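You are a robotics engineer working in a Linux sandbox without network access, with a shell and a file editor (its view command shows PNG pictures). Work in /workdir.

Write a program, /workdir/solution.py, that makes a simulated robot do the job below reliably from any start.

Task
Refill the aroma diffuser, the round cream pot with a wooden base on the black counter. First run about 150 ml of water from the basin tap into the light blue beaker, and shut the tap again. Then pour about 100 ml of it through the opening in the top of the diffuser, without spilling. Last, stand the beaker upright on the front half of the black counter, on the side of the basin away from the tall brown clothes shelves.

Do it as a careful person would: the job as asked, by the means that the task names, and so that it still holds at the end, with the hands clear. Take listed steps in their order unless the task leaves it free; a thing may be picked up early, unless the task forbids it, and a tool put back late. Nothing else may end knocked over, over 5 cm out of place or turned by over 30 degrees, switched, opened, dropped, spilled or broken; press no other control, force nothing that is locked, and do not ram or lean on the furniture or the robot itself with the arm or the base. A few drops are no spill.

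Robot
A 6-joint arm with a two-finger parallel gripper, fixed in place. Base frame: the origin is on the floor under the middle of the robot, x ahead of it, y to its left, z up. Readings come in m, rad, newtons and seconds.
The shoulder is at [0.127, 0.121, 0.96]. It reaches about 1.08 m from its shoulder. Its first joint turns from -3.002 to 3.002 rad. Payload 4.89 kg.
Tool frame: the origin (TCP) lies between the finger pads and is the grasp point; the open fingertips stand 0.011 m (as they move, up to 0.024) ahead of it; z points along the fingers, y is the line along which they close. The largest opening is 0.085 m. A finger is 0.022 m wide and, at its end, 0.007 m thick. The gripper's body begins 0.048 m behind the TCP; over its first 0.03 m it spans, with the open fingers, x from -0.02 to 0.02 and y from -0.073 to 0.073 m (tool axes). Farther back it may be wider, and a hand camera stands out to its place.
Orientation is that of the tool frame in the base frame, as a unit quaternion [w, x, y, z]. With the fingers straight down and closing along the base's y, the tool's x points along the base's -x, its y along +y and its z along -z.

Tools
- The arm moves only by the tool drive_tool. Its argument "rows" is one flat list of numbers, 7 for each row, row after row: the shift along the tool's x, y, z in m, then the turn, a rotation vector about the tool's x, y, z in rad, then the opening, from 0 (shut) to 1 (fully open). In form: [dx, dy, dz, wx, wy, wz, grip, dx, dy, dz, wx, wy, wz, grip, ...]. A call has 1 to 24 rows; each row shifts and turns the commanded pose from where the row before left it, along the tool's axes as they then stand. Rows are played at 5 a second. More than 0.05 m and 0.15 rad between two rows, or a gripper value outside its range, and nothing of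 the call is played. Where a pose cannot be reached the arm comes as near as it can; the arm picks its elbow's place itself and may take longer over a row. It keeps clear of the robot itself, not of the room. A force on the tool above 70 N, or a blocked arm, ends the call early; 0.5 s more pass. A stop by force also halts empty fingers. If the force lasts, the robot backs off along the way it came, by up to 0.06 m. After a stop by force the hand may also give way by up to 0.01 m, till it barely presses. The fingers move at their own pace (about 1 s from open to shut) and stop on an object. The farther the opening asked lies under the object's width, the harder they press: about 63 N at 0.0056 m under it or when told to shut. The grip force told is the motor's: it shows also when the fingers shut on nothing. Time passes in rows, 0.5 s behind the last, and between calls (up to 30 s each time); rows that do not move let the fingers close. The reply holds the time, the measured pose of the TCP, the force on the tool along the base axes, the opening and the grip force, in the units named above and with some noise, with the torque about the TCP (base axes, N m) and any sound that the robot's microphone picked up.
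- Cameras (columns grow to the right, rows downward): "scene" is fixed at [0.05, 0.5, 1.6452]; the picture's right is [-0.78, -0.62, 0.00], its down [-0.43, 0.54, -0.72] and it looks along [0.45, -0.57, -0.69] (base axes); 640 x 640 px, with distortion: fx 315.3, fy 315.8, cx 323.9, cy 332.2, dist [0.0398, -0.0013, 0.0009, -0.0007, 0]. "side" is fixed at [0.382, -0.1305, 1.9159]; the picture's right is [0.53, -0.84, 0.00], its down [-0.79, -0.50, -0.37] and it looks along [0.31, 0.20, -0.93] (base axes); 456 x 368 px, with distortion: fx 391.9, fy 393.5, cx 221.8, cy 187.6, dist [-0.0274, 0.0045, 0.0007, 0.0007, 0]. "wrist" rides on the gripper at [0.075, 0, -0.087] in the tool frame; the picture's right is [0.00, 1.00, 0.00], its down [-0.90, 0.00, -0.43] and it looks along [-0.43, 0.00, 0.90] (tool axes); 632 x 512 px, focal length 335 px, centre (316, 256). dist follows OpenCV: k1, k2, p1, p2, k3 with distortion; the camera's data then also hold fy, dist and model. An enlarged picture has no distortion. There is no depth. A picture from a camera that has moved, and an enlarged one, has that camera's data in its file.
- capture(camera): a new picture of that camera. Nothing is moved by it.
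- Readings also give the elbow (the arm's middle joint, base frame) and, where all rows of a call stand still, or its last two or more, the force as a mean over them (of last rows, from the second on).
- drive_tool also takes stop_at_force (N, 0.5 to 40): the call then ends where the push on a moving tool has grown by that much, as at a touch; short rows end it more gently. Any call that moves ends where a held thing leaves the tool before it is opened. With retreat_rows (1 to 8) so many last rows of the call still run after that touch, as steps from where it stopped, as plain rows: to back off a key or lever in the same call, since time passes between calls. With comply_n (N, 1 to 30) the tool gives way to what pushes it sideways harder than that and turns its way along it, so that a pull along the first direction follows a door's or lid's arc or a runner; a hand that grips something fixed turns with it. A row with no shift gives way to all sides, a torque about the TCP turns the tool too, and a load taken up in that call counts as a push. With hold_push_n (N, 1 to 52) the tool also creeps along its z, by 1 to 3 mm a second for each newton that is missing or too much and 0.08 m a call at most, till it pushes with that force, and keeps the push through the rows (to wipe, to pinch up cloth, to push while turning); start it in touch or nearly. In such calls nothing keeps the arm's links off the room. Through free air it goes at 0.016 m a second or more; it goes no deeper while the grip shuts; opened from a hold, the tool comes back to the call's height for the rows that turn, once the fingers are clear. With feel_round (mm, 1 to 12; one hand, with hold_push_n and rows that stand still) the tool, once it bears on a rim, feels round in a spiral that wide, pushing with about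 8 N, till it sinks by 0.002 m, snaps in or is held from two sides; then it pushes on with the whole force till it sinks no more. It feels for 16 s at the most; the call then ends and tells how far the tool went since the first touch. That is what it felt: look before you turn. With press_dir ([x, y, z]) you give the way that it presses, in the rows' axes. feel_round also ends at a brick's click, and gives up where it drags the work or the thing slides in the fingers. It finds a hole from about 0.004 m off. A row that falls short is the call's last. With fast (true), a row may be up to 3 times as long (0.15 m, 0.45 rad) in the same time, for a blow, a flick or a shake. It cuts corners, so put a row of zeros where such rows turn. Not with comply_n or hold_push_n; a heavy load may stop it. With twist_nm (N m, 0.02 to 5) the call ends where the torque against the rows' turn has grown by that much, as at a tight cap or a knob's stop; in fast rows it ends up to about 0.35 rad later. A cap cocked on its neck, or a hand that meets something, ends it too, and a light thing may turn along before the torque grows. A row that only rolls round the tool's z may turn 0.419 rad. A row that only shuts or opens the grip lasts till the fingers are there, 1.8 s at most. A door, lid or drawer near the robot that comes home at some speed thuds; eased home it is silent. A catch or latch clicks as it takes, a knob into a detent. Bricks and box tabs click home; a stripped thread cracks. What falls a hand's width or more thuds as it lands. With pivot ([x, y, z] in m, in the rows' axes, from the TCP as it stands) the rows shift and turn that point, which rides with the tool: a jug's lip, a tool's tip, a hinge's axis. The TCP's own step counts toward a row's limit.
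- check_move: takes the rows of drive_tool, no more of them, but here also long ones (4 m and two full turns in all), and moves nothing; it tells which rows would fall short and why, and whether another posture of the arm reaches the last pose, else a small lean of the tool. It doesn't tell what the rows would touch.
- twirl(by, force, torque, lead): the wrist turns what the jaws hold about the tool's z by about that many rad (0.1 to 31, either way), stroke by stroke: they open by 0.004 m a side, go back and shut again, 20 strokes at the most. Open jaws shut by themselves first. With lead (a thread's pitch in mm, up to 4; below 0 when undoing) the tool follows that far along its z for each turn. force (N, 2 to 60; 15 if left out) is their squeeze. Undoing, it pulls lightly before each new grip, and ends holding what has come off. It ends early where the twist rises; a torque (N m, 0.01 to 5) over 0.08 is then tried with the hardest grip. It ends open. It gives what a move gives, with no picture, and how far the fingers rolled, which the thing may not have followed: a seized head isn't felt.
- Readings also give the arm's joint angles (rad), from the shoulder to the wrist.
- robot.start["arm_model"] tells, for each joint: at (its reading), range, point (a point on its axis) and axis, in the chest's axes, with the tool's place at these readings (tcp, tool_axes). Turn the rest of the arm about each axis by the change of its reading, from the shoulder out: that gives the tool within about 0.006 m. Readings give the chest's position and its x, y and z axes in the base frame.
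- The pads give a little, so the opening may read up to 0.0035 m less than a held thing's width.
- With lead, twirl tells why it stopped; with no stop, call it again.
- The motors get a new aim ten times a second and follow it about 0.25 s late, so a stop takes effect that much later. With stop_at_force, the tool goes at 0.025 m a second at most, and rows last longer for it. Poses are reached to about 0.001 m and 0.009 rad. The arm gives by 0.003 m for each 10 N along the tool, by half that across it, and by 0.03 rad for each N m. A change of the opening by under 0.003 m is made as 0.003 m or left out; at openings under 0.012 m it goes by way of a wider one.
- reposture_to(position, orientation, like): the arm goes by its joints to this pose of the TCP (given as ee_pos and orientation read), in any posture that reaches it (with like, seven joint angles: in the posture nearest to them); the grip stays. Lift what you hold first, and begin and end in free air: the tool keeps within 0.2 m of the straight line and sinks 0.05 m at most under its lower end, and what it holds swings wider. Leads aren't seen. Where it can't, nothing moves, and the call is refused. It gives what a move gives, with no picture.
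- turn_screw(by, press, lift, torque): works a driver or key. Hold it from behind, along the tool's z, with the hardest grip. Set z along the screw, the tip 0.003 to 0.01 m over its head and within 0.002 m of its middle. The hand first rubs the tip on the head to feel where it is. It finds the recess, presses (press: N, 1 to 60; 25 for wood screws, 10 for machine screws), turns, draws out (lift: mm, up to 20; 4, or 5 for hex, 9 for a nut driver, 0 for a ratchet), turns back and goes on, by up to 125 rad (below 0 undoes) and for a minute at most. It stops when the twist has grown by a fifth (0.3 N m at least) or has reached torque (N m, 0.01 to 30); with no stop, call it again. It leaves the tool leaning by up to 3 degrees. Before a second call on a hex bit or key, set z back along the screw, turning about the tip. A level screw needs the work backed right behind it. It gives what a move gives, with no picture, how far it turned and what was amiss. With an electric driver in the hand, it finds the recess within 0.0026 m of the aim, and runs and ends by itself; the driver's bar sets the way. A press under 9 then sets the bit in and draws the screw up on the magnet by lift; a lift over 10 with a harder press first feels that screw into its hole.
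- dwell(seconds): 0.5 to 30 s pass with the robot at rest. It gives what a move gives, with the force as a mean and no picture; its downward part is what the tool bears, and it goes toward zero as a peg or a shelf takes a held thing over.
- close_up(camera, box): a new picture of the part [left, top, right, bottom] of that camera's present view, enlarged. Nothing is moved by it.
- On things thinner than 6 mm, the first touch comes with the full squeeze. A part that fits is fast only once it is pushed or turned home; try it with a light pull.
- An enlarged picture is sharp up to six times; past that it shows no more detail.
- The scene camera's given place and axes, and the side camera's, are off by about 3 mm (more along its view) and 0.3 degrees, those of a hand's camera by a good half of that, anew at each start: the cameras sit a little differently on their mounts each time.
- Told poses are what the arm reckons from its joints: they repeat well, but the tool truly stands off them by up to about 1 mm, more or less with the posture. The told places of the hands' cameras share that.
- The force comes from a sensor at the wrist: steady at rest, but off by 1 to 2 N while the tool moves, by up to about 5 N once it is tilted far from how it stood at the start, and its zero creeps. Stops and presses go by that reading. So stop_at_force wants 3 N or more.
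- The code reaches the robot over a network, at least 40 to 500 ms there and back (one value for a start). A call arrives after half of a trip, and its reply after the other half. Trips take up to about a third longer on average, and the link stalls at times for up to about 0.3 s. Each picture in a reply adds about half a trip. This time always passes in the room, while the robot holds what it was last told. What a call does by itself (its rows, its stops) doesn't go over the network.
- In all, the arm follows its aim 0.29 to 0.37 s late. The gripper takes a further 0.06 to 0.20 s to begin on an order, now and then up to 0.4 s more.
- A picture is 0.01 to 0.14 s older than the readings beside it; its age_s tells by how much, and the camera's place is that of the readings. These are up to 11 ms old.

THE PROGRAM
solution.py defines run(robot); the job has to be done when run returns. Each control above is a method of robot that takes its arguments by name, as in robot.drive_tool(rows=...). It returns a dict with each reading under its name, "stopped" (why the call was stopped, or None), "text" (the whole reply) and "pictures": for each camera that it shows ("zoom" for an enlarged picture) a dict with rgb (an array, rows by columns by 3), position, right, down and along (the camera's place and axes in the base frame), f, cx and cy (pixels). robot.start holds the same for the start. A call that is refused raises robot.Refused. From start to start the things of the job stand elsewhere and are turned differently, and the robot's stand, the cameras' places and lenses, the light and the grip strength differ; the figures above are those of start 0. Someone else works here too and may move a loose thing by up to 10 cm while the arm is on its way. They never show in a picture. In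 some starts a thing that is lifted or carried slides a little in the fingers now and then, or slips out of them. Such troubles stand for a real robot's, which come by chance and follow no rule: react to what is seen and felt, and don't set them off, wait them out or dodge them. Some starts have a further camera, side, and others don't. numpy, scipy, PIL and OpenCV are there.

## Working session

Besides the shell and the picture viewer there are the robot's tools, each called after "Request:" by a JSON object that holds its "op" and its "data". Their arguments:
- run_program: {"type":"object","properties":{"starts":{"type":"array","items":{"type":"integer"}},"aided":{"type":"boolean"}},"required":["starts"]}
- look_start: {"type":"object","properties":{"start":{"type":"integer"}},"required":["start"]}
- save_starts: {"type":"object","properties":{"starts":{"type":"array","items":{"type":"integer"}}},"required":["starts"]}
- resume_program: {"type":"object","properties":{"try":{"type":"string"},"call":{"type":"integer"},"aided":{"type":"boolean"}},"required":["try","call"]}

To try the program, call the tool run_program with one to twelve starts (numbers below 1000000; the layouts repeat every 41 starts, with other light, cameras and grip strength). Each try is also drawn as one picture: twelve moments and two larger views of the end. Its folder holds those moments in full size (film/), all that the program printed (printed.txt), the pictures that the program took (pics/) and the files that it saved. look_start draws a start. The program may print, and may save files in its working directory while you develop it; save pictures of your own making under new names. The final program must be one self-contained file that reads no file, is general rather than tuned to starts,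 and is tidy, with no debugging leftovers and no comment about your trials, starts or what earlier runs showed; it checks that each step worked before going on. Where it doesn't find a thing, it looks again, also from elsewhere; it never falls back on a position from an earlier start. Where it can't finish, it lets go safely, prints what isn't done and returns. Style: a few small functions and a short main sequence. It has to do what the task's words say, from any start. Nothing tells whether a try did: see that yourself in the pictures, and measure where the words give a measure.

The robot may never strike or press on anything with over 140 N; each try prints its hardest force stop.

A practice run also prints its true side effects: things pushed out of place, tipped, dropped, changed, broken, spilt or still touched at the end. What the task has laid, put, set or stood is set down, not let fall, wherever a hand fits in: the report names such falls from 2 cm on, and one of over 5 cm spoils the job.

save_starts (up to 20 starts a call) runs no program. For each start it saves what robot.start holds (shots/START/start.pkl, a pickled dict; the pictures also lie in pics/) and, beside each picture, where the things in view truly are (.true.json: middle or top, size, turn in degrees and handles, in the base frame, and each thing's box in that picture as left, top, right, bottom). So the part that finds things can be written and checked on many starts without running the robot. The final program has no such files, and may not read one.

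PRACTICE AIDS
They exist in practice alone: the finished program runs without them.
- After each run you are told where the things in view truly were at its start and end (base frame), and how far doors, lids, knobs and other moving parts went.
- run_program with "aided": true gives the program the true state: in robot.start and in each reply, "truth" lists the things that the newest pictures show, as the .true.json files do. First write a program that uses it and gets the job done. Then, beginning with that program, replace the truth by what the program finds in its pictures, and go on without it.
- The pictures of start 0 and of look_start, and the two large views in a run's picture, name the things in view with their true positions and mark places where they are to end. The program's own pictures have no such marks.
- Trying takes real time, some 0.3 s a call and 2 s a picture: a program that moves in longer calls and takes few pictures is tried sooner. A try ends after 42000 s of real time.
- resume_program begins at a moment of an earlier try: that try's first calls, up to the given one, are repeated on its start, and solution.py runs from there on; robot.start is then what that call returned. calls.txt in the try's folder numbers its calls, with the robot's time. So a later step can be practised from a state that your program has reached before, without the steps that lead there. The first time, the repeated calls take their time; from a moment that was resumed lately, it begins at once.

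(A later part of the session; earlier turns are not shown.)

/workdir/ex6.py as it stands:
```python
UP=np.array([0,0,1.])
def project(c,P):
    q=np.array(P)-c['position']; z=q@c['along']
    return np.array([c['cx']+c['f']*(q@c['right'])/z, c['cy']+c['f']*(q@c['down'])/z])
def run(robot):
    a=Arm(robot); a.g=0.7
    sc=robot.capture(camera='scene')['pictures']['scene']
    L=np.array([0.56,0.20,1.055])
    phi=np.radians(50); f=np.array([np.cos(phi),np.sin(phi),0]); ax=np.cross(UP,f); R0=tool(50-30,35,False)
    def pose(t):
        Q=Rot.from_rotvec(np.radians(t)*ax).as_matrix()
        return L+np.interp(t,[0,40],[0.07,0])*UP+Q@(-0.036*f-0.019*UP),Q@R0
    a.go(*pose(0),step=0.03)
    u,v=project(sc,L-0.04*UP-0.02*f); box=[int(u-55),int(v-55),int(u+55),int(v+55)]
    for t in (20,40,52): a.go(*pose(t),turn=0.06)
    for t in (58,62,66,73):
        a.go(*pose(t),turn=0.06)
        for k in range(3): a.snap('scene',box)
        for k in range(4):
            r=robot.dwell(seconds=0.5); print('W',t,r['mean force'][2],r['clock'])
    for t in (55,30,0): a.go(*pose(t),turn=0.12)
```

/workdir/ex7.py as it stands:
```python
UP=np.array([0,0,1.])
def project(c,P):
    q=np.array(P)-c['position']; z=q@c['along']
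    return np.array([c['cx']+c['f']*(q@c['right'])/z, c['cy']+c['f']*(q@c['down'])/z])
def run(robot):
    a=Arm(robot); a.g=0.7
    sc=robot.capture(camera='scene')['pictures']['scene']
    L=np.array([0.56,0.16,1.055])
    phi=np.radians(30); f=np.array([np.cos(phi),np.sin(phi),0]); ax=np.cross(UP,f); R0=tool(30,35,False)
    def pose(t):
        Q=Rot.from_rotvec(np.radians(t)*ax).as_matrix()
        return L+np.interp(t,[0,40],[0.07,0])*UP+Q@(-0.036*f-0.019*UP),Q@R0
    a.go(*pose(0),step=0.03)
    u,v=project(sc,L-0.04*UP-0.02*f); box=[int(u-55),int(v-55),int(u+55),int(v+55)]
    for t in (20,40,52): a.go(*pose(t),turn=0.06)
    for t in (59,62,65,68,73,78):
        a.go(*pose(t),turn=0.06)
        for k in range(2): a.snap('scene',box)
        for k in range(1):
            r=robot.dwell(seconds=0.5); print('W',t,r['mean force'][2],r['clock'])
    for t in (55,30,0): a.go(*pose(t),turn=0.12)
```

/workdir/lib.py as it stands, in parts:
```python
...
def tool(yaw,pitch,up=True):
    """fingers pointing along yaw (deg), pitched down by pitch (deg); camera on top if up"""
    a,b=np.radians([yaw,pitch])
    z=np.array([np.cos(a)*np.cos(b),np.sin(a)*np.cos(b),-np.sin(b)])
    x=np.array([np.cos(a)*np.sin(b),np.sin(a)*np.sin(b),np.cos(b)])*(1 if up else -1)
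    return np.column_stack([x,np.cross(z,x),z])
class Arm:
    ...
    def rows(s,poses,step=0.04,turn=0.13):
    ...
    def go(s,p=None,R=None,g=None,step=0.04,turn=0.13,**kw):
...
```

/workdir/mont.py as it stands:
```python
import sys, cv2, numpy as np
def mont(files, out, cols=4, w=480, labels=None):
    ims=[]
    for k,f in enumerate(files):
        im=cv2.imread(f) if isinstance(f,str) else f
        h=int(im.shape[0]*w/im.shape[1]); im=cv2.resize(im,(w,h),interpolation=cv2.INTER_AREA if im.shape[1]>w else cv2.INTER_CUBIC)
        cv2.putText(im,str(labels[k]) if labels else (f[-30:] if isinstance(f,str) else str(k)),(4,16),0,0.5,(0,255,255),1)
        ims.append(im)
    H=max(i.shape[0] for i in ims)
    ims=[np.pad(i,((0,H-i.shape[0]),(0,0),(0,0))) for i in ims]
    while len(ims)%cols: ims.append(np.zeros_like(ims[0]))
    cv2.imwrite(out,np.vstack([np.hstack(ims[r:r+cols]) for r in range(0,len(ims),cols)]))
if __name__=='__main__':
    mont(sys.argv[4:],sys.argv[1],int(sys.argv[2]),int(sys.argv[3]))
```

Request:
{"op": "resume_program", "data": {"try": "008_start2", "call": 61, "aided": true}}

```text
start 2: the program ran to its end; ended at 148 s after 40 calls; force stops 0; side effects: spilled 80 ml or g; beaker is still touched; something was spilt; picture: runs/009_start2/film.png
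truly, at the start (base frame, m): water beaker middle [0.569, 0.224, 0.955], turned 56.0 degrees; aroma diffuser middle [0.75, 0.147, 0.96], turned 76.0 degrees; black basin top top [0.61, 0.21, 0.9], turned -90.0 degrees; crumpled trousers middle [0.222, -0.538, 1.09], turned 180.0 degrees; crumpled t-shirt middle [0.195, -0.539, 1.465], turned 180.0 degrees
truly, at the end (base frame, m): water beaker middle [0.538, 0.173, 1.07], turned 76.0 degrees; aroma diffuser middle [0.75, 0.147, 0.96], turned 76.0 degrees; black basin top top [0.61, 0.21, 0.9], turned -90.0 degrees; aroma diffuser cord middle [0.713, 0.22, 0.915]; aroma diffuser plug middle [0.878, 0.25, 0.921], turned -91.0 degrees; mouthwash bottle middle [0.905, 0.055, 1.05], turned -115.0 degrees; shower hose middle [0.698, 0.526, 1.217]; second pink conditioner bottle cap middle [0.505, 0.306, 0.722], turned to -0.0 degrees (shut 0.0, open 150.0)
truly, parts that move: basin tap lever turns from 0 (shut) to 26 (open) degrees: -0 at the start, -0 to 4.9 on the way, 0 at the end; bin flap turns from 0 (shut) to 80 (open) degrees: 74 at the start, 74 to 74 on the way, 74 at the end; second pink conditioner bottle cap turns from 0 (shut) to 150 (open) degrees: -0 at the start, -0 to -0 on the way, -0 at the end
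go [0.5369 0.1724 1.106 ] err [ 0.0007 -0.0002  0.0001] 0.0043 F [-1.9, -1.3, -1.6] T [0.11, -0.14, 0.1] w 0.0699 56.9 q [-0.105, -0.283, 0.0, 2.396, 3.025, 1.201, -0.269] t 106.2 []
go [0.5341 0.1691 1.0845] err [ 0.0005 -0.0005  0.0004] 0.0061 F [-3.0, -0.7, -1.6] T [0.13, -0.33, 0.05] w 0.0699 57.1 q [0.03, -0.255, 0.0, 2.244, 2.66, 1.487, -0.374] t 108.4 []
go [0.5344 0.1695 1.0636] err [ 0.0008 -0.0004  0.0003] 0.0036 F [-1.3, -1.0, -0.7] T [0.2, -0.15, 0.09] w 0.0699 56.8 q [0.169, -0.134, 0.0, 2.072, 2.356, 1.768, -0.384] t 110.5 []
go [0.5361 0.1716 1.0717] err [ 0.0002 -0.0001  0.0007] 0.002 F [-1.6, -1.1, -1.9] T [0.2, -0.26, 0.12] w 0.0699 56.4 q [0.243, -0.056, 0.0, 1.925, 2.117, 1.916, -0.358] t 112.4 []
go [0.5374 0.173  1.0755] err [ 0.0001 -0.0003  0.0003] 0.0036 F [-0.7, -0.8, -1.5] T [0.16, -0.15, 0.08] w 0.0699 56.7 q [0.274, -0.01, 0.0, 1.854, 2.0, 1.983, -0.339] t 113.8 []
W 58 -1.59 116.1
W 58 -1.64 117.4
W 58 -1.64 118.6
W 58 -1.66 119.9
go [0.5384 0.1742 1.0779] err [-0.0001 -0.0004  0.0001] 0.0036 F [-1.4, -0.9, -1.9] T [0.17, -0.23, 0.09] w 0.0699 56.9 q [0.293, 0.023, 0.0, 1.803, 1.916, 2.025, -0.323] t 121.2 []
W 62 -1.87 123.7
W 62 -1.84 124.9
W 62 -1.83 126.1
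W 62 -1.79 127.4
go [0.5394 0.1755 1.0802] err [ 0.0004 -0.0002  0.0001] 0.0071 F [-1.8, -0.3, -0.4] T [0.17, -0.26, 0.12] w 0.0699 56.0 q [0.309, 0.058, 0.0, 1.751, 1.833, 2.056, -0.309] t 128.7 []
W 66 -0.44 131.1
W 66 -0.47 132.3
W 66 -0.44 133.6
W 66 -0.41 134.8
go [0.5416 0.178  1.0839] err [-0.0001 -0.      0.0004] 0.0056 F [-0.9, -1.2, -0.6] T [0.25, -0.16, 0.09] w 0.0699 55.4 q [0.342, 0.119, 0.0, 1.665, 1.686, 2.126, -0.271] t 136.4 []
W 73 -0.38 138.8
W 73 -0.37 140.0
W 73 -0.37 141.3
W 73 -0.37 142.5
go [0.5367 0.1723 1.0736] err [0.0002 0.0003 0.0005] 0.0015 F [-1.3, -0.8, -0.3] T [0.17, -0.19, 0.14] w 0.0699 55.4 q [0.26, -0.033, 0.0, 1.888, 2.058, 1.951, -0.347] t 144.1 []
go [0.5339 0.1688 1.074 ] err [0.0002 0.0003 0.001 ] 0.0029 F [-1.8, -1.6, -0.8] T [0.23, -0.22, 0.12] w 0.0699 55.4 q [0.106, -0.201, 0.0, 2.155, 2.501, 1.637, -0.384] t 145.8 []
go [0.5369 0.1724 1.106 ] err [ 0.0002 -0.0001  0.0005] 0.005 F [-2.2, -1.3, -2.1] T [0.19, -0.3, 0.08] w 0.0699 54.9 q [-0.105, -0.284, 0.0, 2.396, 3.021, 1.201, -0.276] t 147.8 []
```

```bash
cd /workdir; d=$(ls -d runs/* | tail -1); echo $d; grep ^W $d/printed.txt | tr '\n' ';'; python3 mont.py view/a.png 4 480 $(ls $d/pics/*zoom.png)
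```

```text
runs/009_start2
W 58 -1.59 116.1;W 58 -1.64 117.4;W 58 -1.64 118.6;W 58 -1.66 119.9;W 62 -1.87 123.7;W 62 -1.84 124.9;W 62 -1.83 126.1;W 62 -1.79 127.4;W 66 -0.44 131.1;W 66 -0.47 132.3;W 66 -0.44 133.6;W 66 -0.41 134.8;W 73 -0.38 138.8;W 73 -0.37 140.0;W 73 -0.37 141.3;W 73 -0.37 142.5;
```

View /workdir/view/a.png

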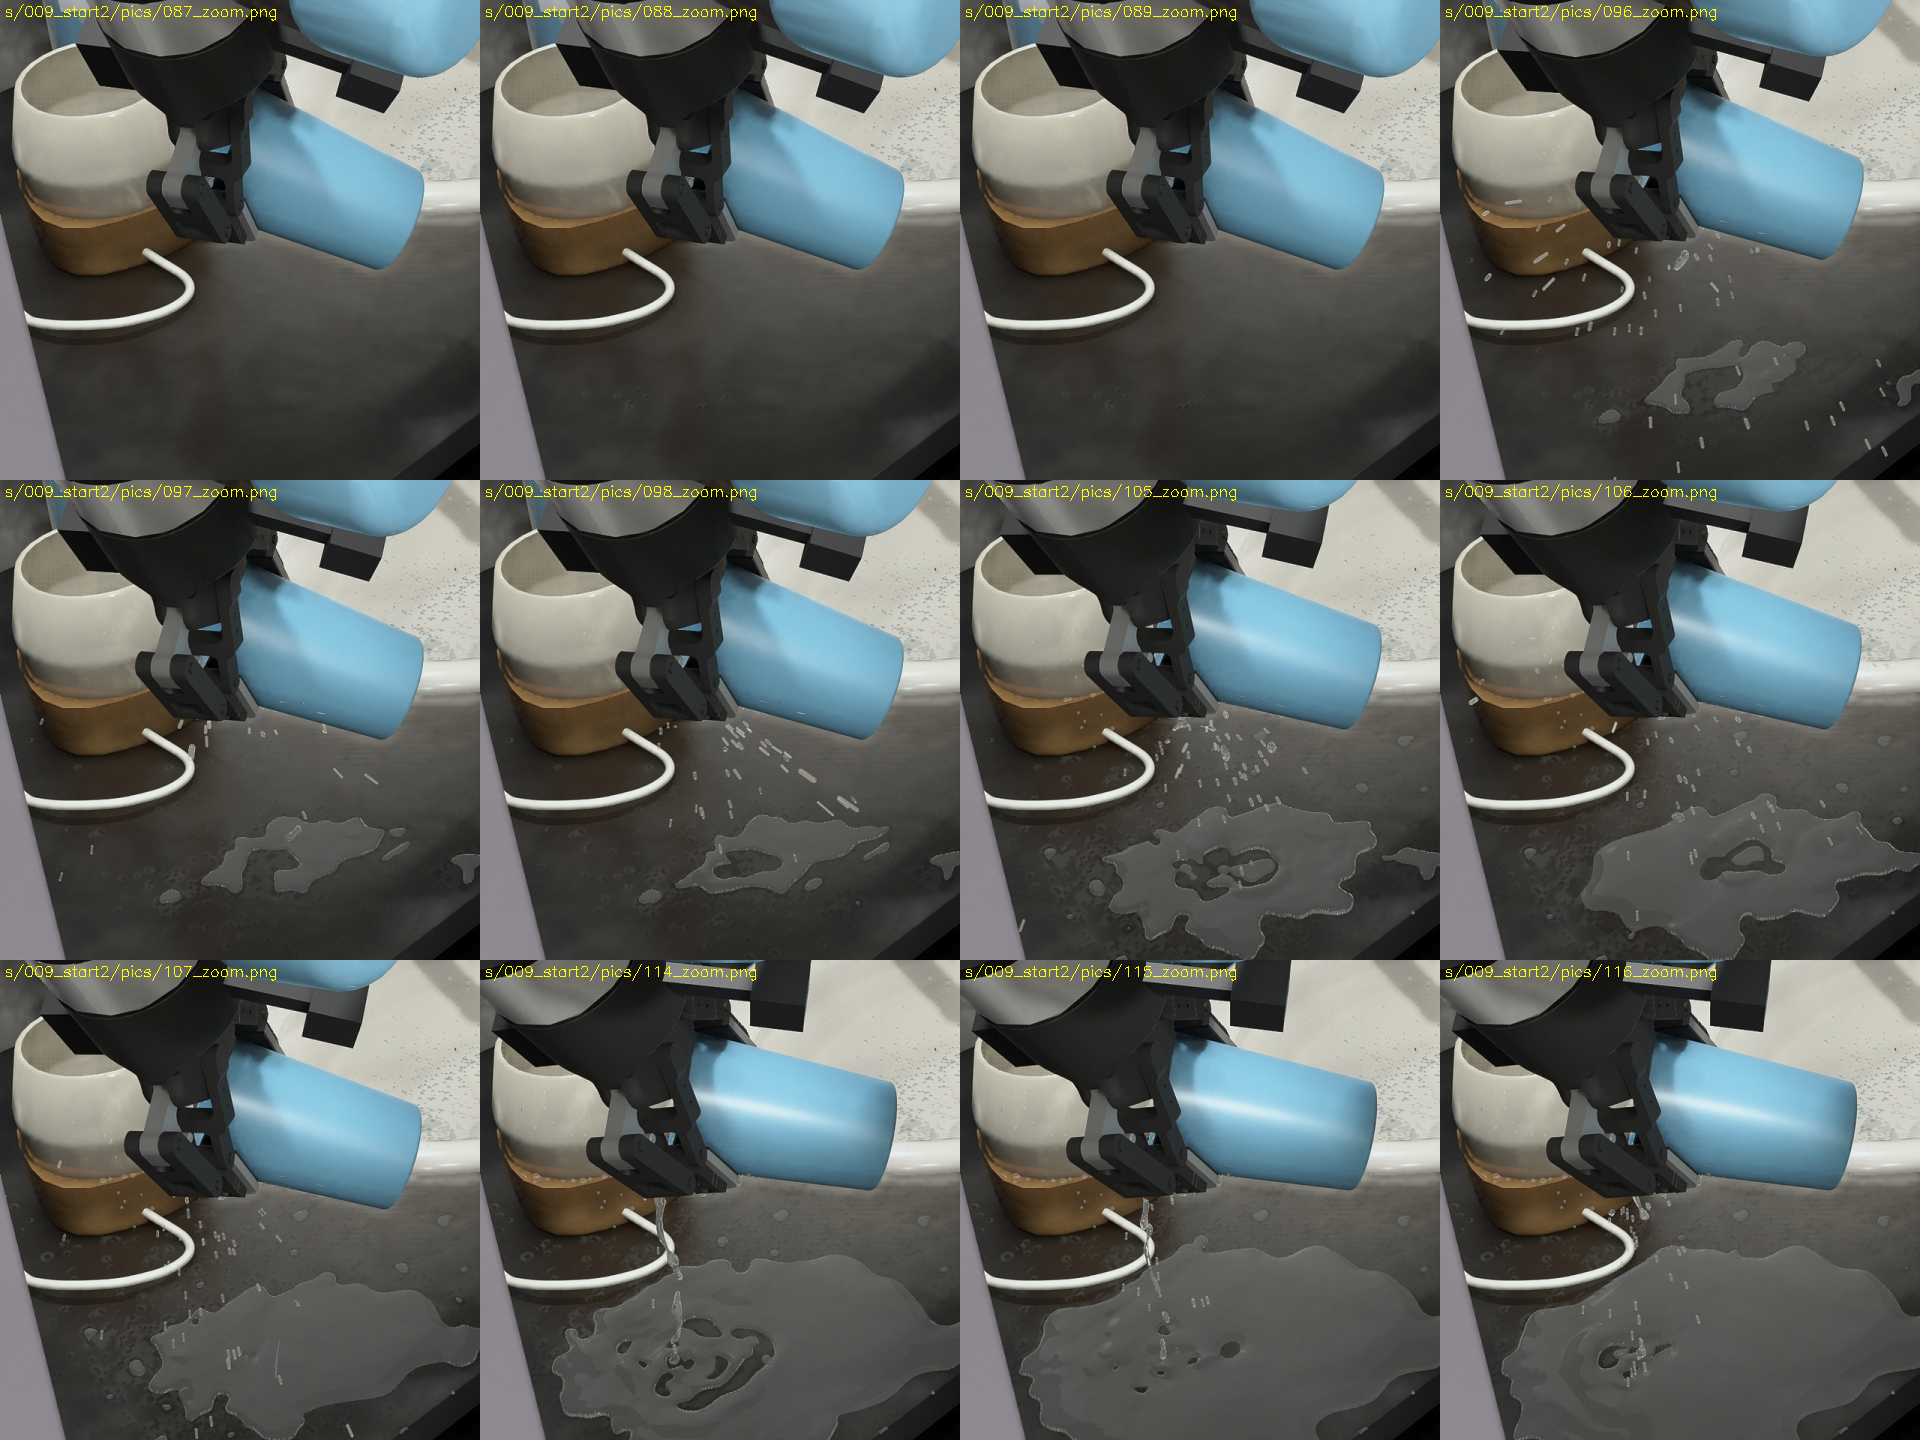

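```bash
cd /workdir; sed -e 's/phi=np.radians(50)/phi=np.radians(30)/; s/R0=tool(50-30,35,False)/R0=tool(30,35,False)/; s/L=np.array(\[0.56,0.20,1.055\])/L=np.array([0.56,0.16,1.055])/; s/for k in range(3): a.snap/for k in range(2): a.snap/; s/for t in (58,62,66,73)/for t in (59,62,65,68,73,78)/; s/for k in range(4):/for k in range(1):/' ex6.py > ex7.py; cat lib.py ex7.py > solution.py
```

```text
(no output)
```

Request:
{"op": "resume_program", "data": {"try": "008_start2", "call": 61, "aided": true}}

```text
start 2: the program ran to its end; ended at 138 s after 32 calls; force stops 0; side effects: spilled 99 ml or g; beaker is still touched; something was spilt; picture: runs/010_start2/film.png
truly, at the start (base frame, m): water beaker middle [0.569, 0.224, 0.955], turned 56.0 degrees; aroma diffuser middle [0.75, 0.147, 0.96], turned 76.0 degrees; black basin top top [0.61, 0.21, 0.9], turned -90.0 degrees; crumpled trousers middle [0.222, -0.538, 1.09], turned 180.0 degrees; crumpled t-shirt middle [0.195, -0.539, 1.465], turned 180.0 degrees
truly, at the end (base frame, m): water beaker middle [0.53, 0.142, 1.07], turned 85.0 degrees; aroma diffuser middle [0.75, 0.147, 0.96], turned 76.0 degrees; black basin top top [0.61, 0.21, 0.9], turned -90.0 degrees; aroma diffuser cord middle [0.713, 0.22, 0.915]; mouthwash bottle middle [0.905, 0.055, 1.05], turned -115.0 degrees; aroma diffuser plug middle [0.878, 0.25, 0.921], turned -91.0 degrees; second pink conditioner bottle cap middle [0.505, 0.306, 0.722], turned to -0.0 degrees (shut 0.0, open 150.0); shower hose middle [0.698, 0.526, 1.217]
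truly, parts that move: second pink conditioner bottle cap turns from 0 (shut) to 150 (open) degrees: -0 at the start, -0 to -0 on the way, -0 at the end
go [0.5288 0.142  1.106 ] err [0.0003 0.0002 0.0006] 0.0061 F [-1.1, -1.1, -2.3] T [0.14, -0.14, 0.09] w 0.0699 56.9 q [-0.316, -0.365, 0.0, 2.414, 2.81, 0.918, -0.564] t 106.1 []
go [0.5251 0.1398 1.0845] err [-0.0001  0.0005  0.0001] 0.0038 F [-1.5, -0.8, -1.7] T [0.11, -0.19, 0.04] w 0.0699 57.1 q [-0.19, -0.321, 0.0, 2.224, 2.391, 1.182, -0.616] t 108.3 []
go [0.5255 0.1401 1.0636] err [ 0.0006 -0.0002  0.0005] 0.0041 F [-0.8, -0.8, -1.7] T [0.14, -0.15, 0.02] w 0.0699 56.8 q [-0.063, -0.171, 0.0, 2.007, 2.058, 1.426, -0.569] t 110.4 []
go [0.5278 0.1414 1.0717] err [0.0009 0.0001 0.0004] 0.003 F [-0.7, -0.2, -2.4] T [0.05, -0.16, 0.02] w 0.0699 56.4 q [0.002, -0.063, 0.0, 1.826, 1.808, 1.543, -0.518] t 112.2 []
go [0.5298 0.1426 1.0761] err [0.0001 0.0001 0.0003] 0.0072 F [0.2, -1.1, -1.7] T [0.16, -0.02, -0.01] w 0.0699 56.7 q [0.031, 0.005, 0.0, 1.723, 1.665, 1.597, -0.487] t 113.7 []
W 59 -1.62 115.7
go [0.5308 0.1432 1.0779] err [0.0006 0.0002 0.0002] 0.0065 F [0.1, -0.7, -1.9] T [0.13, -0.04, -0.01] w 0.0699 56.3 q [0.047, 0.037, 0.0, 1.677, 1.607, 1.625, -0.469] t 116.9 []
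W 62 -1.71 118.9
go [0.5319 0.1438 1.0796] err [0.0005 0.0003 0.0002] 0.0053 F [-0.1, -0.2, -2.0] T [0.05, -0.07, 0.01] w 0.0699 57.0 q [0.059, 0.072, 0.0, 1.627, 1.541, 1.644, -0.456] t 120.0 []
W 65 -1.93 122.1
go [0.5331 0.1444 1.0813] err [0.0007 0.0004 0.0003] 0.004 F [0.0, -0.7, -1.1] T [0.14, -0.04, -0.02] w 0.0699 56.2 q [0.073, 0.105, 0.0, 1.581, 1.482, 1.67, -0.445] t 123.2 []
W 68 -1.08 125.2
go [0.5351 0.1457 1.0839] err [ 0.0007 -0.0003  0.0004] 0.0074 F [0.9, 0.4, -0.7] T [-0.03, 0.05, 0.01] w 0.0699 55.6 q [0.086, 0.161, 0.0, 1.504, 1.379, 1.696, -0.419] t 126.6 []
W 73 -0.67 128.6
go [0.5374 0.147  1.0863] err [ 0.0006 -0.0001  0.0003] 0.0045 F [0.4, -0.3, -0.9] T [0.05, 0.01, -0.03] w 0.0699 55.0 q [0.105, 0.222, 0.0, 1.422, 1.272, 1.728, -0.387] t 130.0 []
W 78 -0.9 132.0
go [0.5286 0.1419 1.0736] err [0.0002 0.0003 0.0005] 0.0048 F [0.7, -0.5, -0.4] T [0.1, 0.07, 0.02] w 0.0699 54.6 q [0.016, -0.035, 0.0, 1.782, 1.747, 1.567, -0.506] t 133.8 []
go [0.5248 0.1397 1.074 ] err [0.0004 0.     0.0005] 0.0023 F [-0.7, -0.8, -1.7] T [0.16, -0.14, 0.06] w 0.0699 54.9 q [-0.124, -0.253, 0.0, 2.117, 2.222, 1.312, -0.599] t 135.5 []
go [0.5288 0.142  1.106 ] err [ 0.0003 -0.0005  0.0002] 0.0038 F [-2.1, -1.5, -1.7] T [0.21, -0.24, 0.07] w 0.0699 54.4 q [-0.321, -0.363, 0.0, 2.417, 2.815, 0.911, -0.569] t 137.7 []
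```

```bash
cd /workdir; d=$(ls -d runs/* | tail -1); echo $d; python3 mont.py view/a.png 4 400 $(ls $d/pics/*zoom.png)
```

```text
runs/010_start2
```

View /workdir/view/a.png

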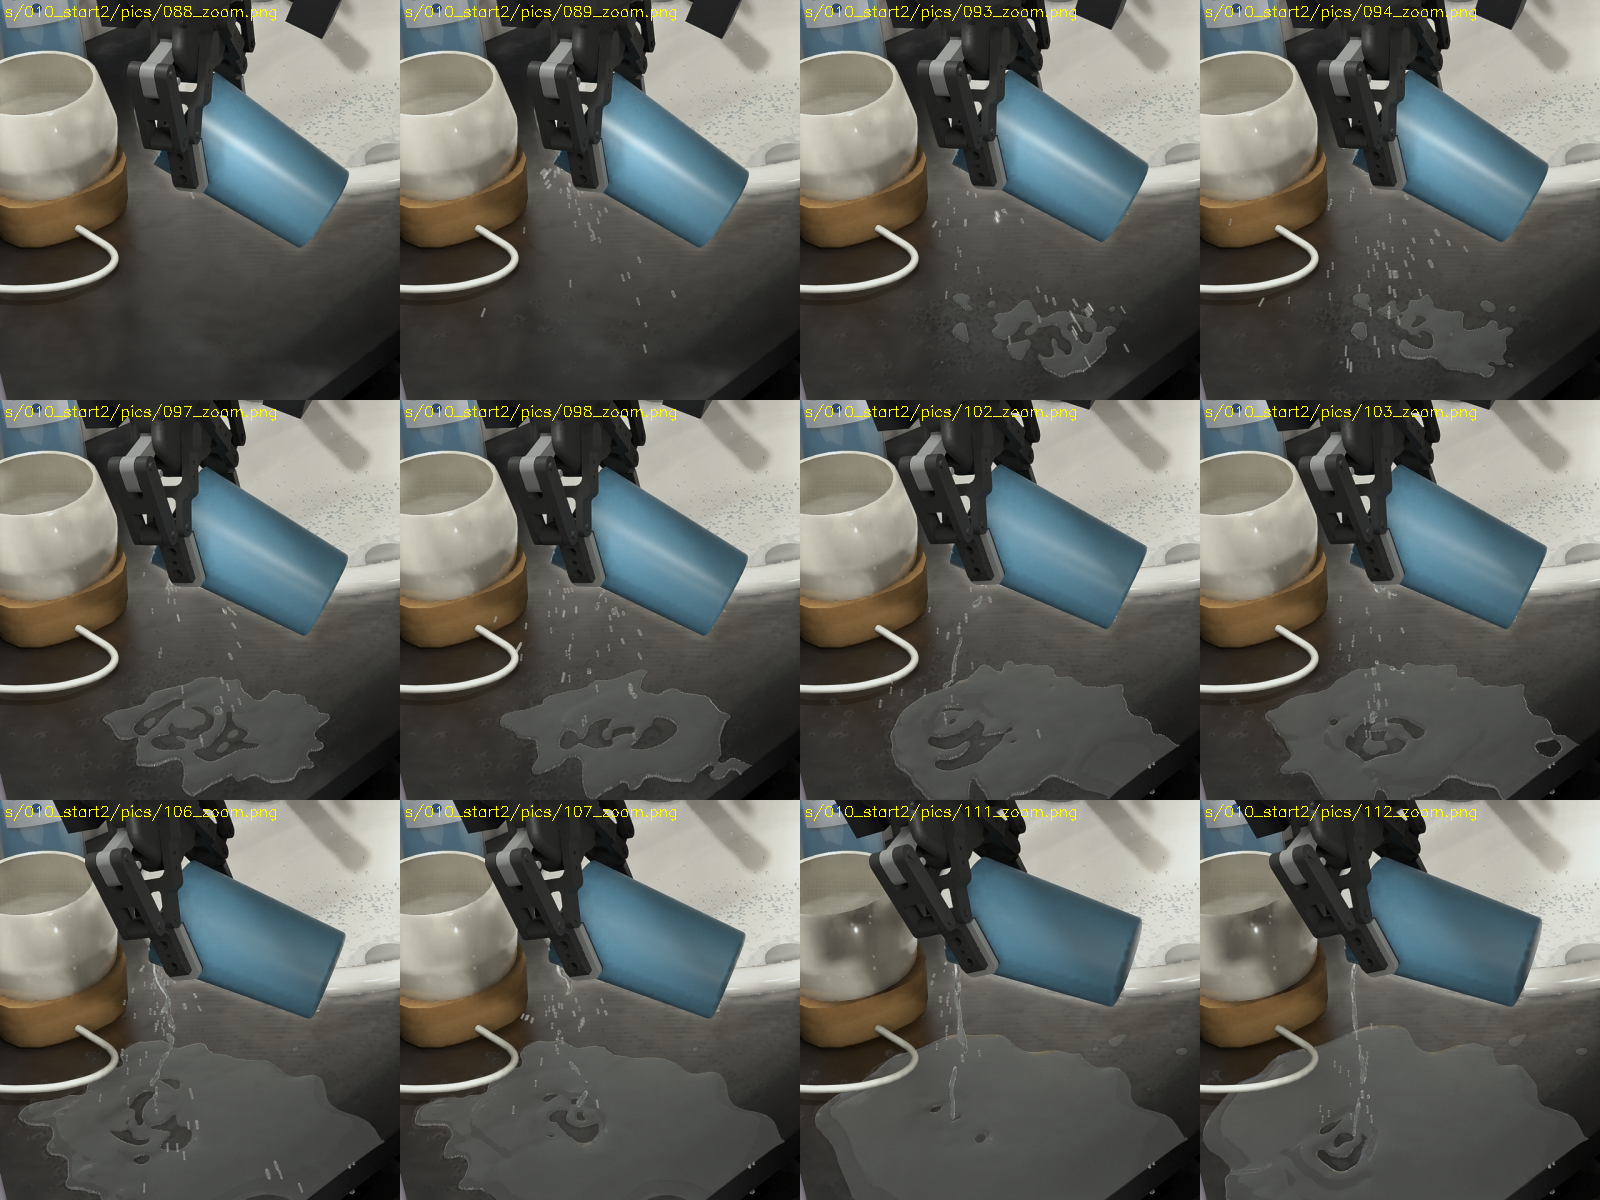

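```bash
cd /workdir; cat > ex8.py <<'E'
UP=np.array([0,0,1.])
D=np.array([0.75,0.147,1.02]); AHEAD=0.008; RATE=3.0; END=75; HOLD=3; BACK=7; PSI=30
def run(robot):
    a=Arm(robot); a.g=0.7
    phi=np.radians(-45); f=np.array([np.cos(phi),np.sin(phi),0]); ax=np.cross(UP,f); R0=tool(-45+PSI,35,False)
    def pose(t):
        Q=Rot.from_rotvec(np.radians(t)*ax).as_matrix()
        h=0.008+min((0.0485+AHEAD)*np.tan(np.radians(87-t)),0.11*np.cos(np.radians(t)))
        return D+AHEAD*f+h*UP+Q@(-0.0353*f-0.0185*UP),Q@R0
    def play(ts):
        poses=[pose(t) for t in ts]; rows=a.rows(poses,0.05,0.15); print(len(rows),len(ts))
        r=robot.drive_tool(rows=[float(v) for row in rows for v in row]); a.p,a.R=poses[-1]; print(r['stopped'],r['clock'],r['ft_force'])
    a.go(*pose(0),step=0.03)
    play(np.linspace(0,45,12)[1:])
    play(list(np.linspace(45,END,int(round((END-45)/RATE))+1)[1:])+[END]*HOLD+list(np.arange(END-BACK,44,-BACK)))
    robot.capture(camera='wrist')
    play(np.linspace(42,0,8))
    a.go(a.p-0.06*f+0.03*UP); robot.capture(camera='wrist')
    robot.close_up(camera='side',box=[150,90,270,210])
E
cat lib.py ex8.py > solution.py
```

```text
(no output)
```

Request:
{"op": "resume_program", "data": {"try": "008_start2", "call": 61, "aided": true}}

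```text
start 2: the program ran to its end; ended at 119 s after 8 calls; force stops 0; side effects: beaker is still touched; picture: runs/011_start2/film.png
truly, at the start (base frame, m): water beaker middle [0.569, 0.224, 0.955], turned 56.0 degrees; aroma diffuser middle [0.75, 0.147, 0.96], turned 76.0 degrees; black basin top top [0.61, 0.21, 0.9], turned -90.0 degrees; crumpled trousers middle [0.222, -0.538, 1.09], turned 180.0 degrees; crumpled t-shirt middle [0.195, -0.539, 1.465], turned 180.0 degrees
truly, at the end (base frame, m): water beaker middle [0.69, 0.209, 1.114], turned 41.0 degrees; aroma diffuser middle [0.75, 0.147, 0.96], turned 76.0 degrees; black basin top top [0.61, 0.21, 0.9], turned -90.0 degrees; aroma diffuser cord middle [0.713, 0.22, 0.915]; aroma diffuser mist button middle [0.802, 0.105, 0.924], slid to -0.0 (shut 0.0, open 0.003); aroma diffuser plug middle [0.878, 0.25, 0.921], turned -91.0 degrees; mouthwash bottle middle [0.905, 0.055, 1.05], turned -115.0 degrees; shower hose middle [0.698, 0.526, 1.217]; travel shampoo bottle middle [0.85, 0.113, 1.431], turned -90.0 degrees; toothpaste tube middle [0.87, 0.15, 1.462], turned -80.0 degrees; aftershave bottle middle [0.83, 0.076, 1.454], turned -110.0 degrees; micellar water bottle middle [0.84, -0.004, 1.514], turned -115.0 degrees; plaster box middle [0.818, -0.076, 1.457], turned -112.0 degrees
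truly, parts that move: basin tap lever turns from 0 (shut) to 26 (open) degrees: 0 at the start, 0 to 0 on the way, 0 at the end; aroma diffuser mist button slides from 0 (shut) to 3 (open) mm: -0 at the start, -0 to -0 on the way, -0 at the end
go [0.7307 0.1663 1.1195] err [ 0.0003 -0.0004  0.    ] 0.0022 F [-2.9, -0.7, -1.8] T [0.1, -0.25, 0.19] w 0.0699 56.9 q [0.168, 0.253, 0.0, 1.831, 2.997, 1.92, 0.257] t 106.5 []
11 11
None 109.7 [-1.0, -0.3, -1.2]
17 17
None 114.2 [-0.4, -0.3, -2.3]
8 8
None 117.2 [-2.6, -0.8, -0.4]
go [0.6883 0.2087 1.1495] err [ 0.0011 -0.0005  0.0003] 0.0069 F [-3.1, -0.9, -0.6] T [0.12, -0.24, 0.22] w 0.0699 55.1 q [0.267, 0.173, 0.0, 1.836, 2.894, 1.993, 0.326] t 118.6 []
```

```bash
cd /workdir; d=$(ls -d runs/* | tail -1); echo $d; python3 mont.py view/a.png 3 500 $(ls $d/pics/*.png | tail -3)
```

```text
runs/011_start2
```

View /workdir/view/a.png

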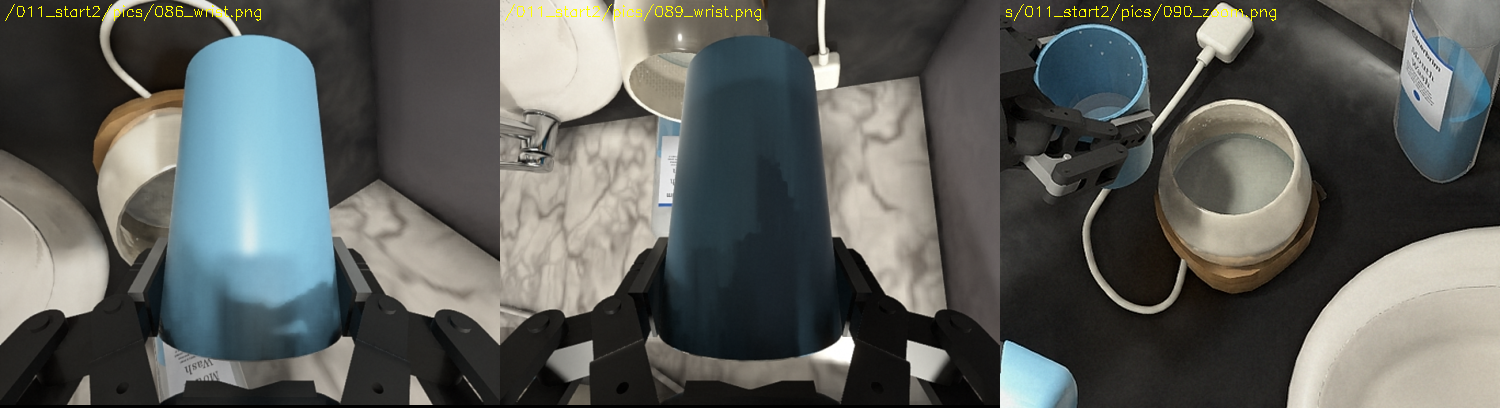

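```bash
cd /workdir && ls && cat lib.py && cat geo.py && cat wall.py
```

```text
ex1.py
ex2.py
ex3.py
ex4.py
ex5.py
ex6.py
ex7.py
ex8.py
geo.py
hand.py
lib.py
meas.py
mont.py
pics
plan0.py
plan1.py
plan2.py
runs
shots
solution.py
start0
view
wall.py
import numpy as np, cv2, pickle
from scipy.spatial.transform import Rotation as Rot

def pose_of(r):
    w,x,y,z=r['orientation']
    return np.array(r['ee_pos'],float), Rot.from_quat([x,y,z,w]).as_matrix()
def frame(z, x_hint):
    z=np.array(z,float); z/=np.linalg.norm(z)
    x=np.array(x_hint,float); x-=z*(x@z); x/=np.linalg.norm(x)
    return np.column_stack([x,np.cross(z,x),z])
def tool(yaw,pitch,up=True):
    """fingers pointing along yaw (deg), pitched down by pitch (deg); camera on top if up"""
    a,b=np.radians([yaw,pitch])
    z=np.array([np.cos(a)*np.cos(b),np.sin(a)*np.cos(b),-np.sin(b)])
    x=np.array([np.cos(a)*np.sin(b),np.sin(a)*np.sin(b),np.cos(b)])*(1 if up else -1)
    return np.column_stack([x,np.cross(z,x),z])
class Arm:
    def __init__(s,robot):
        s.r=robot; s.last=robot.start; s.p,s.R=pose_of(robot.start); s.g=1.0; s.n=0
    def rows(s,poses,step=0.04,turn=0.13):
        out=[];p,R=s.p,s.R
        for p1,R1 in poses:
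            p1=np.array(p1,float)
            w=Rot.from_matrix(R.T@R1).as_rotvec()
            n=max(1,int(np.ceil(max(np.linalg.norm(p1-p)/step,np.linalg.norm(w)/turn))))
            d=(p1-p)/n
            for k in range(n):
                out.append([*(R.T@d),*(w/n),s.g]); R=R@Rot.from_rotvec(w/n).as_matrix()
            p=p1
        return out
    def go(s,p=None,R=None,g=None,step=0.04,turn=0.13,**kw):
        p=s.p if p is None else np.array(p,float); R=s.R if R is None else R
        if g is not None: s.g=g
        rows=s.rows([(p,R)],step,turn)
        for i in range(0,len(rows),24):
            s.last=s.r.drive_tool(rows=[float(v) for row in rows[i:i+24] for v in row],**kw)
            if s.last['stopped']: break
        if s.last['stopped']:
            print('STOP',s.last['stopped']); s.p,s.R=pose_of(s.last)
        else: s.p,s.R=p,R
        mp,mR=pose_of(s.last)
        print('go',np.round(p,4),'err',np.round(mp-p,4),round(np.linalg.norm(Rot.from_matrix(mR.T@R).as_rotvec()),4),'F',s.last['ft_force'],'T',s.last['torque'],'w',s.last['grip_width'],s.last['gripper_force'],'q',s.last['joint angles'],'t',s.last['clock'],list(s.last.get('pictures',{})))
        return s.last
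    def snap(s,cam='wrist',box=None,name=None):
        r=s.r.capture(camera=cam) if box is None else s.r.close_up(camera=cam,box=box)
        pic=r['pictures'][cam if box is None else 'zoom']
        s.n+=1
        return pic
import json, numpy as np, cv2
def load(path):
    c=json.load(open(path.replace('.png','.json'))); c={k:(np.array(v) if isinstance(v,list) else v) for k,v in c.items()}
    c['rgb']=cv2.imread(path)[...,::-1].copy(); return c
def KD(c): return np.array([[c['f'],0,c['cx']],[0,c.get('fy',c['f']),c['cy']],[0,0,1.]]), np.array(c.get('dist',np.zeros(5)),float)
def ray(c,uv):
    K,D=KD(c); n=cv2.undistortPoints(np.array(uv,float).reshape(-1,1,2),K,D).reshape(-1,2)
    d=n[:,:1]*c['right']+n[:,1:]*c['down']+c['along']; d/=np.linalg.norm(d,axis=1,keepdims=True)
    return d[0] if np.ndim(uv)==1 else d
def proj(c,P):
    Q=(np.atleast_2d(P)-c['position'])@np.array([c['right'],c['down'],c['along']]).T
    K,D=KD(c); uv=cv2.projectPoints(Q.astype(float),np.zeros(3),np.zeros(3),K,D)[0].reshape(-1,2)
    return uv[0] if np.ndim(P)==1 else uv
def plane(c,uv,z,ax=2):
    d=ray(c,uv); t=(z-c['position'][ax])/d[...,ax]; return c['position']+d*np.asarray(t)[...,None]
def tri(obs):
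    A=np.zeros((3,3));b=np.zeros(3)
    for c,uv in obs:
        d=ray(c,uv);M=np.eye(3)-np.outer(d,d);A+=M;b+=M@c['position']
    P=np.linalg.solve(A,b); return P.round(4),[np.round(proj(c,P)-uv,1) for c,uv in obs]
def crop(path,box,k,out=None,grid=10):
    im=cv2.imread(path)[box[1]:box[3],box[0]:box[2]]
    im=cv2.resize(im,None,fx=k,fy=k,interpolation=cv2.INTER_CUBIC)
    for u in range(-(-box[0]//grid)*grid,box[2],grid):
        x=int((u-box[0]+.5)*k); cv2.line(im,(x,0),(x,6),(0,255,0),1); cv2.putText(im,str(u),(x-10,18),0,0.35,(0,255,0),1)
    for v in range(-(-box[1]//grid)*grid,box[3],grid):
        y=int((v-box[1]+.5)*k); cv2.line(im,(0,y),(6,y),(0,255,0),1); cv2.putText(im,str(v),(8,y+4),0,0.35,(0,255,0),1)
    if out: cv2.imwrite(out,im)
    return im
from geo import *
import pickle,glob
def truth(i):
    th={}
    for f in glob.glob(f'shots/{i}/pics/*.true.json'):
        for t in json.load(open(f))['things']: th[t['name']]=t
    return th
def offset(i):
    th=truth(i)
    if i%41==12: return np.array([-0.05,0,0])
    if i%41==35: return np.array([-0.05,0,0])
    return np.array(th['black basin top']['top'])-[0.66,0.21,0.9]
if __name__=='__main__':
  ims=[]
  for i,cam in [(8,'wrist'),(11,'wrist'),(12,'side'),(8,'side'),(7,'scene'),(4,'scene')]:
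    c=load(f'shots/{i}/pics/000_{cam}.png'); o=offset(i); k=1.6
    im=cv2.resize(c['rgb'][...,::-1],None,fx=k,fy=k,interpolation=cv2.INTER_CUBIC); im=(255*(im/255.)**0.7).astype(np.uint8)
    def line(a,b,col):
        P=np.linspace(a,b,40)+o; P=P[(P-c['position'])@c['along']>0.1]
        if len(P):
          for u in proj(c,P): cv2.circle(im,(int((u[0]+.5)*k),int((u[1]+.5)*k)),1,col,-1)
    line([.485,-.7,.9],[.485,.39,.9],(0,255,0)); line([.485,.39,.9],[1.005,.39,.9],(0,255,0)); line([1.005,.39,.9],[1.005,-.7,.9],(0,255,0))
    line([.345,.39,0],[.345,.39,1.6],(0,0,255));line([.385,.39,0],[.385,.39,1.6],(255,0,0));line([.83,.39,1.387],[.83,-.7,1.387],(255,0,0));line([.83,.39,1.36],[.83,-.7,1.36],(0,0,255)); line([.41,-.44,0],[.41,-.44,1.8],(0,255,255))
    ims.append(im)
  from mont import mont
  mont(ims,'view/a.png',3,660)
```

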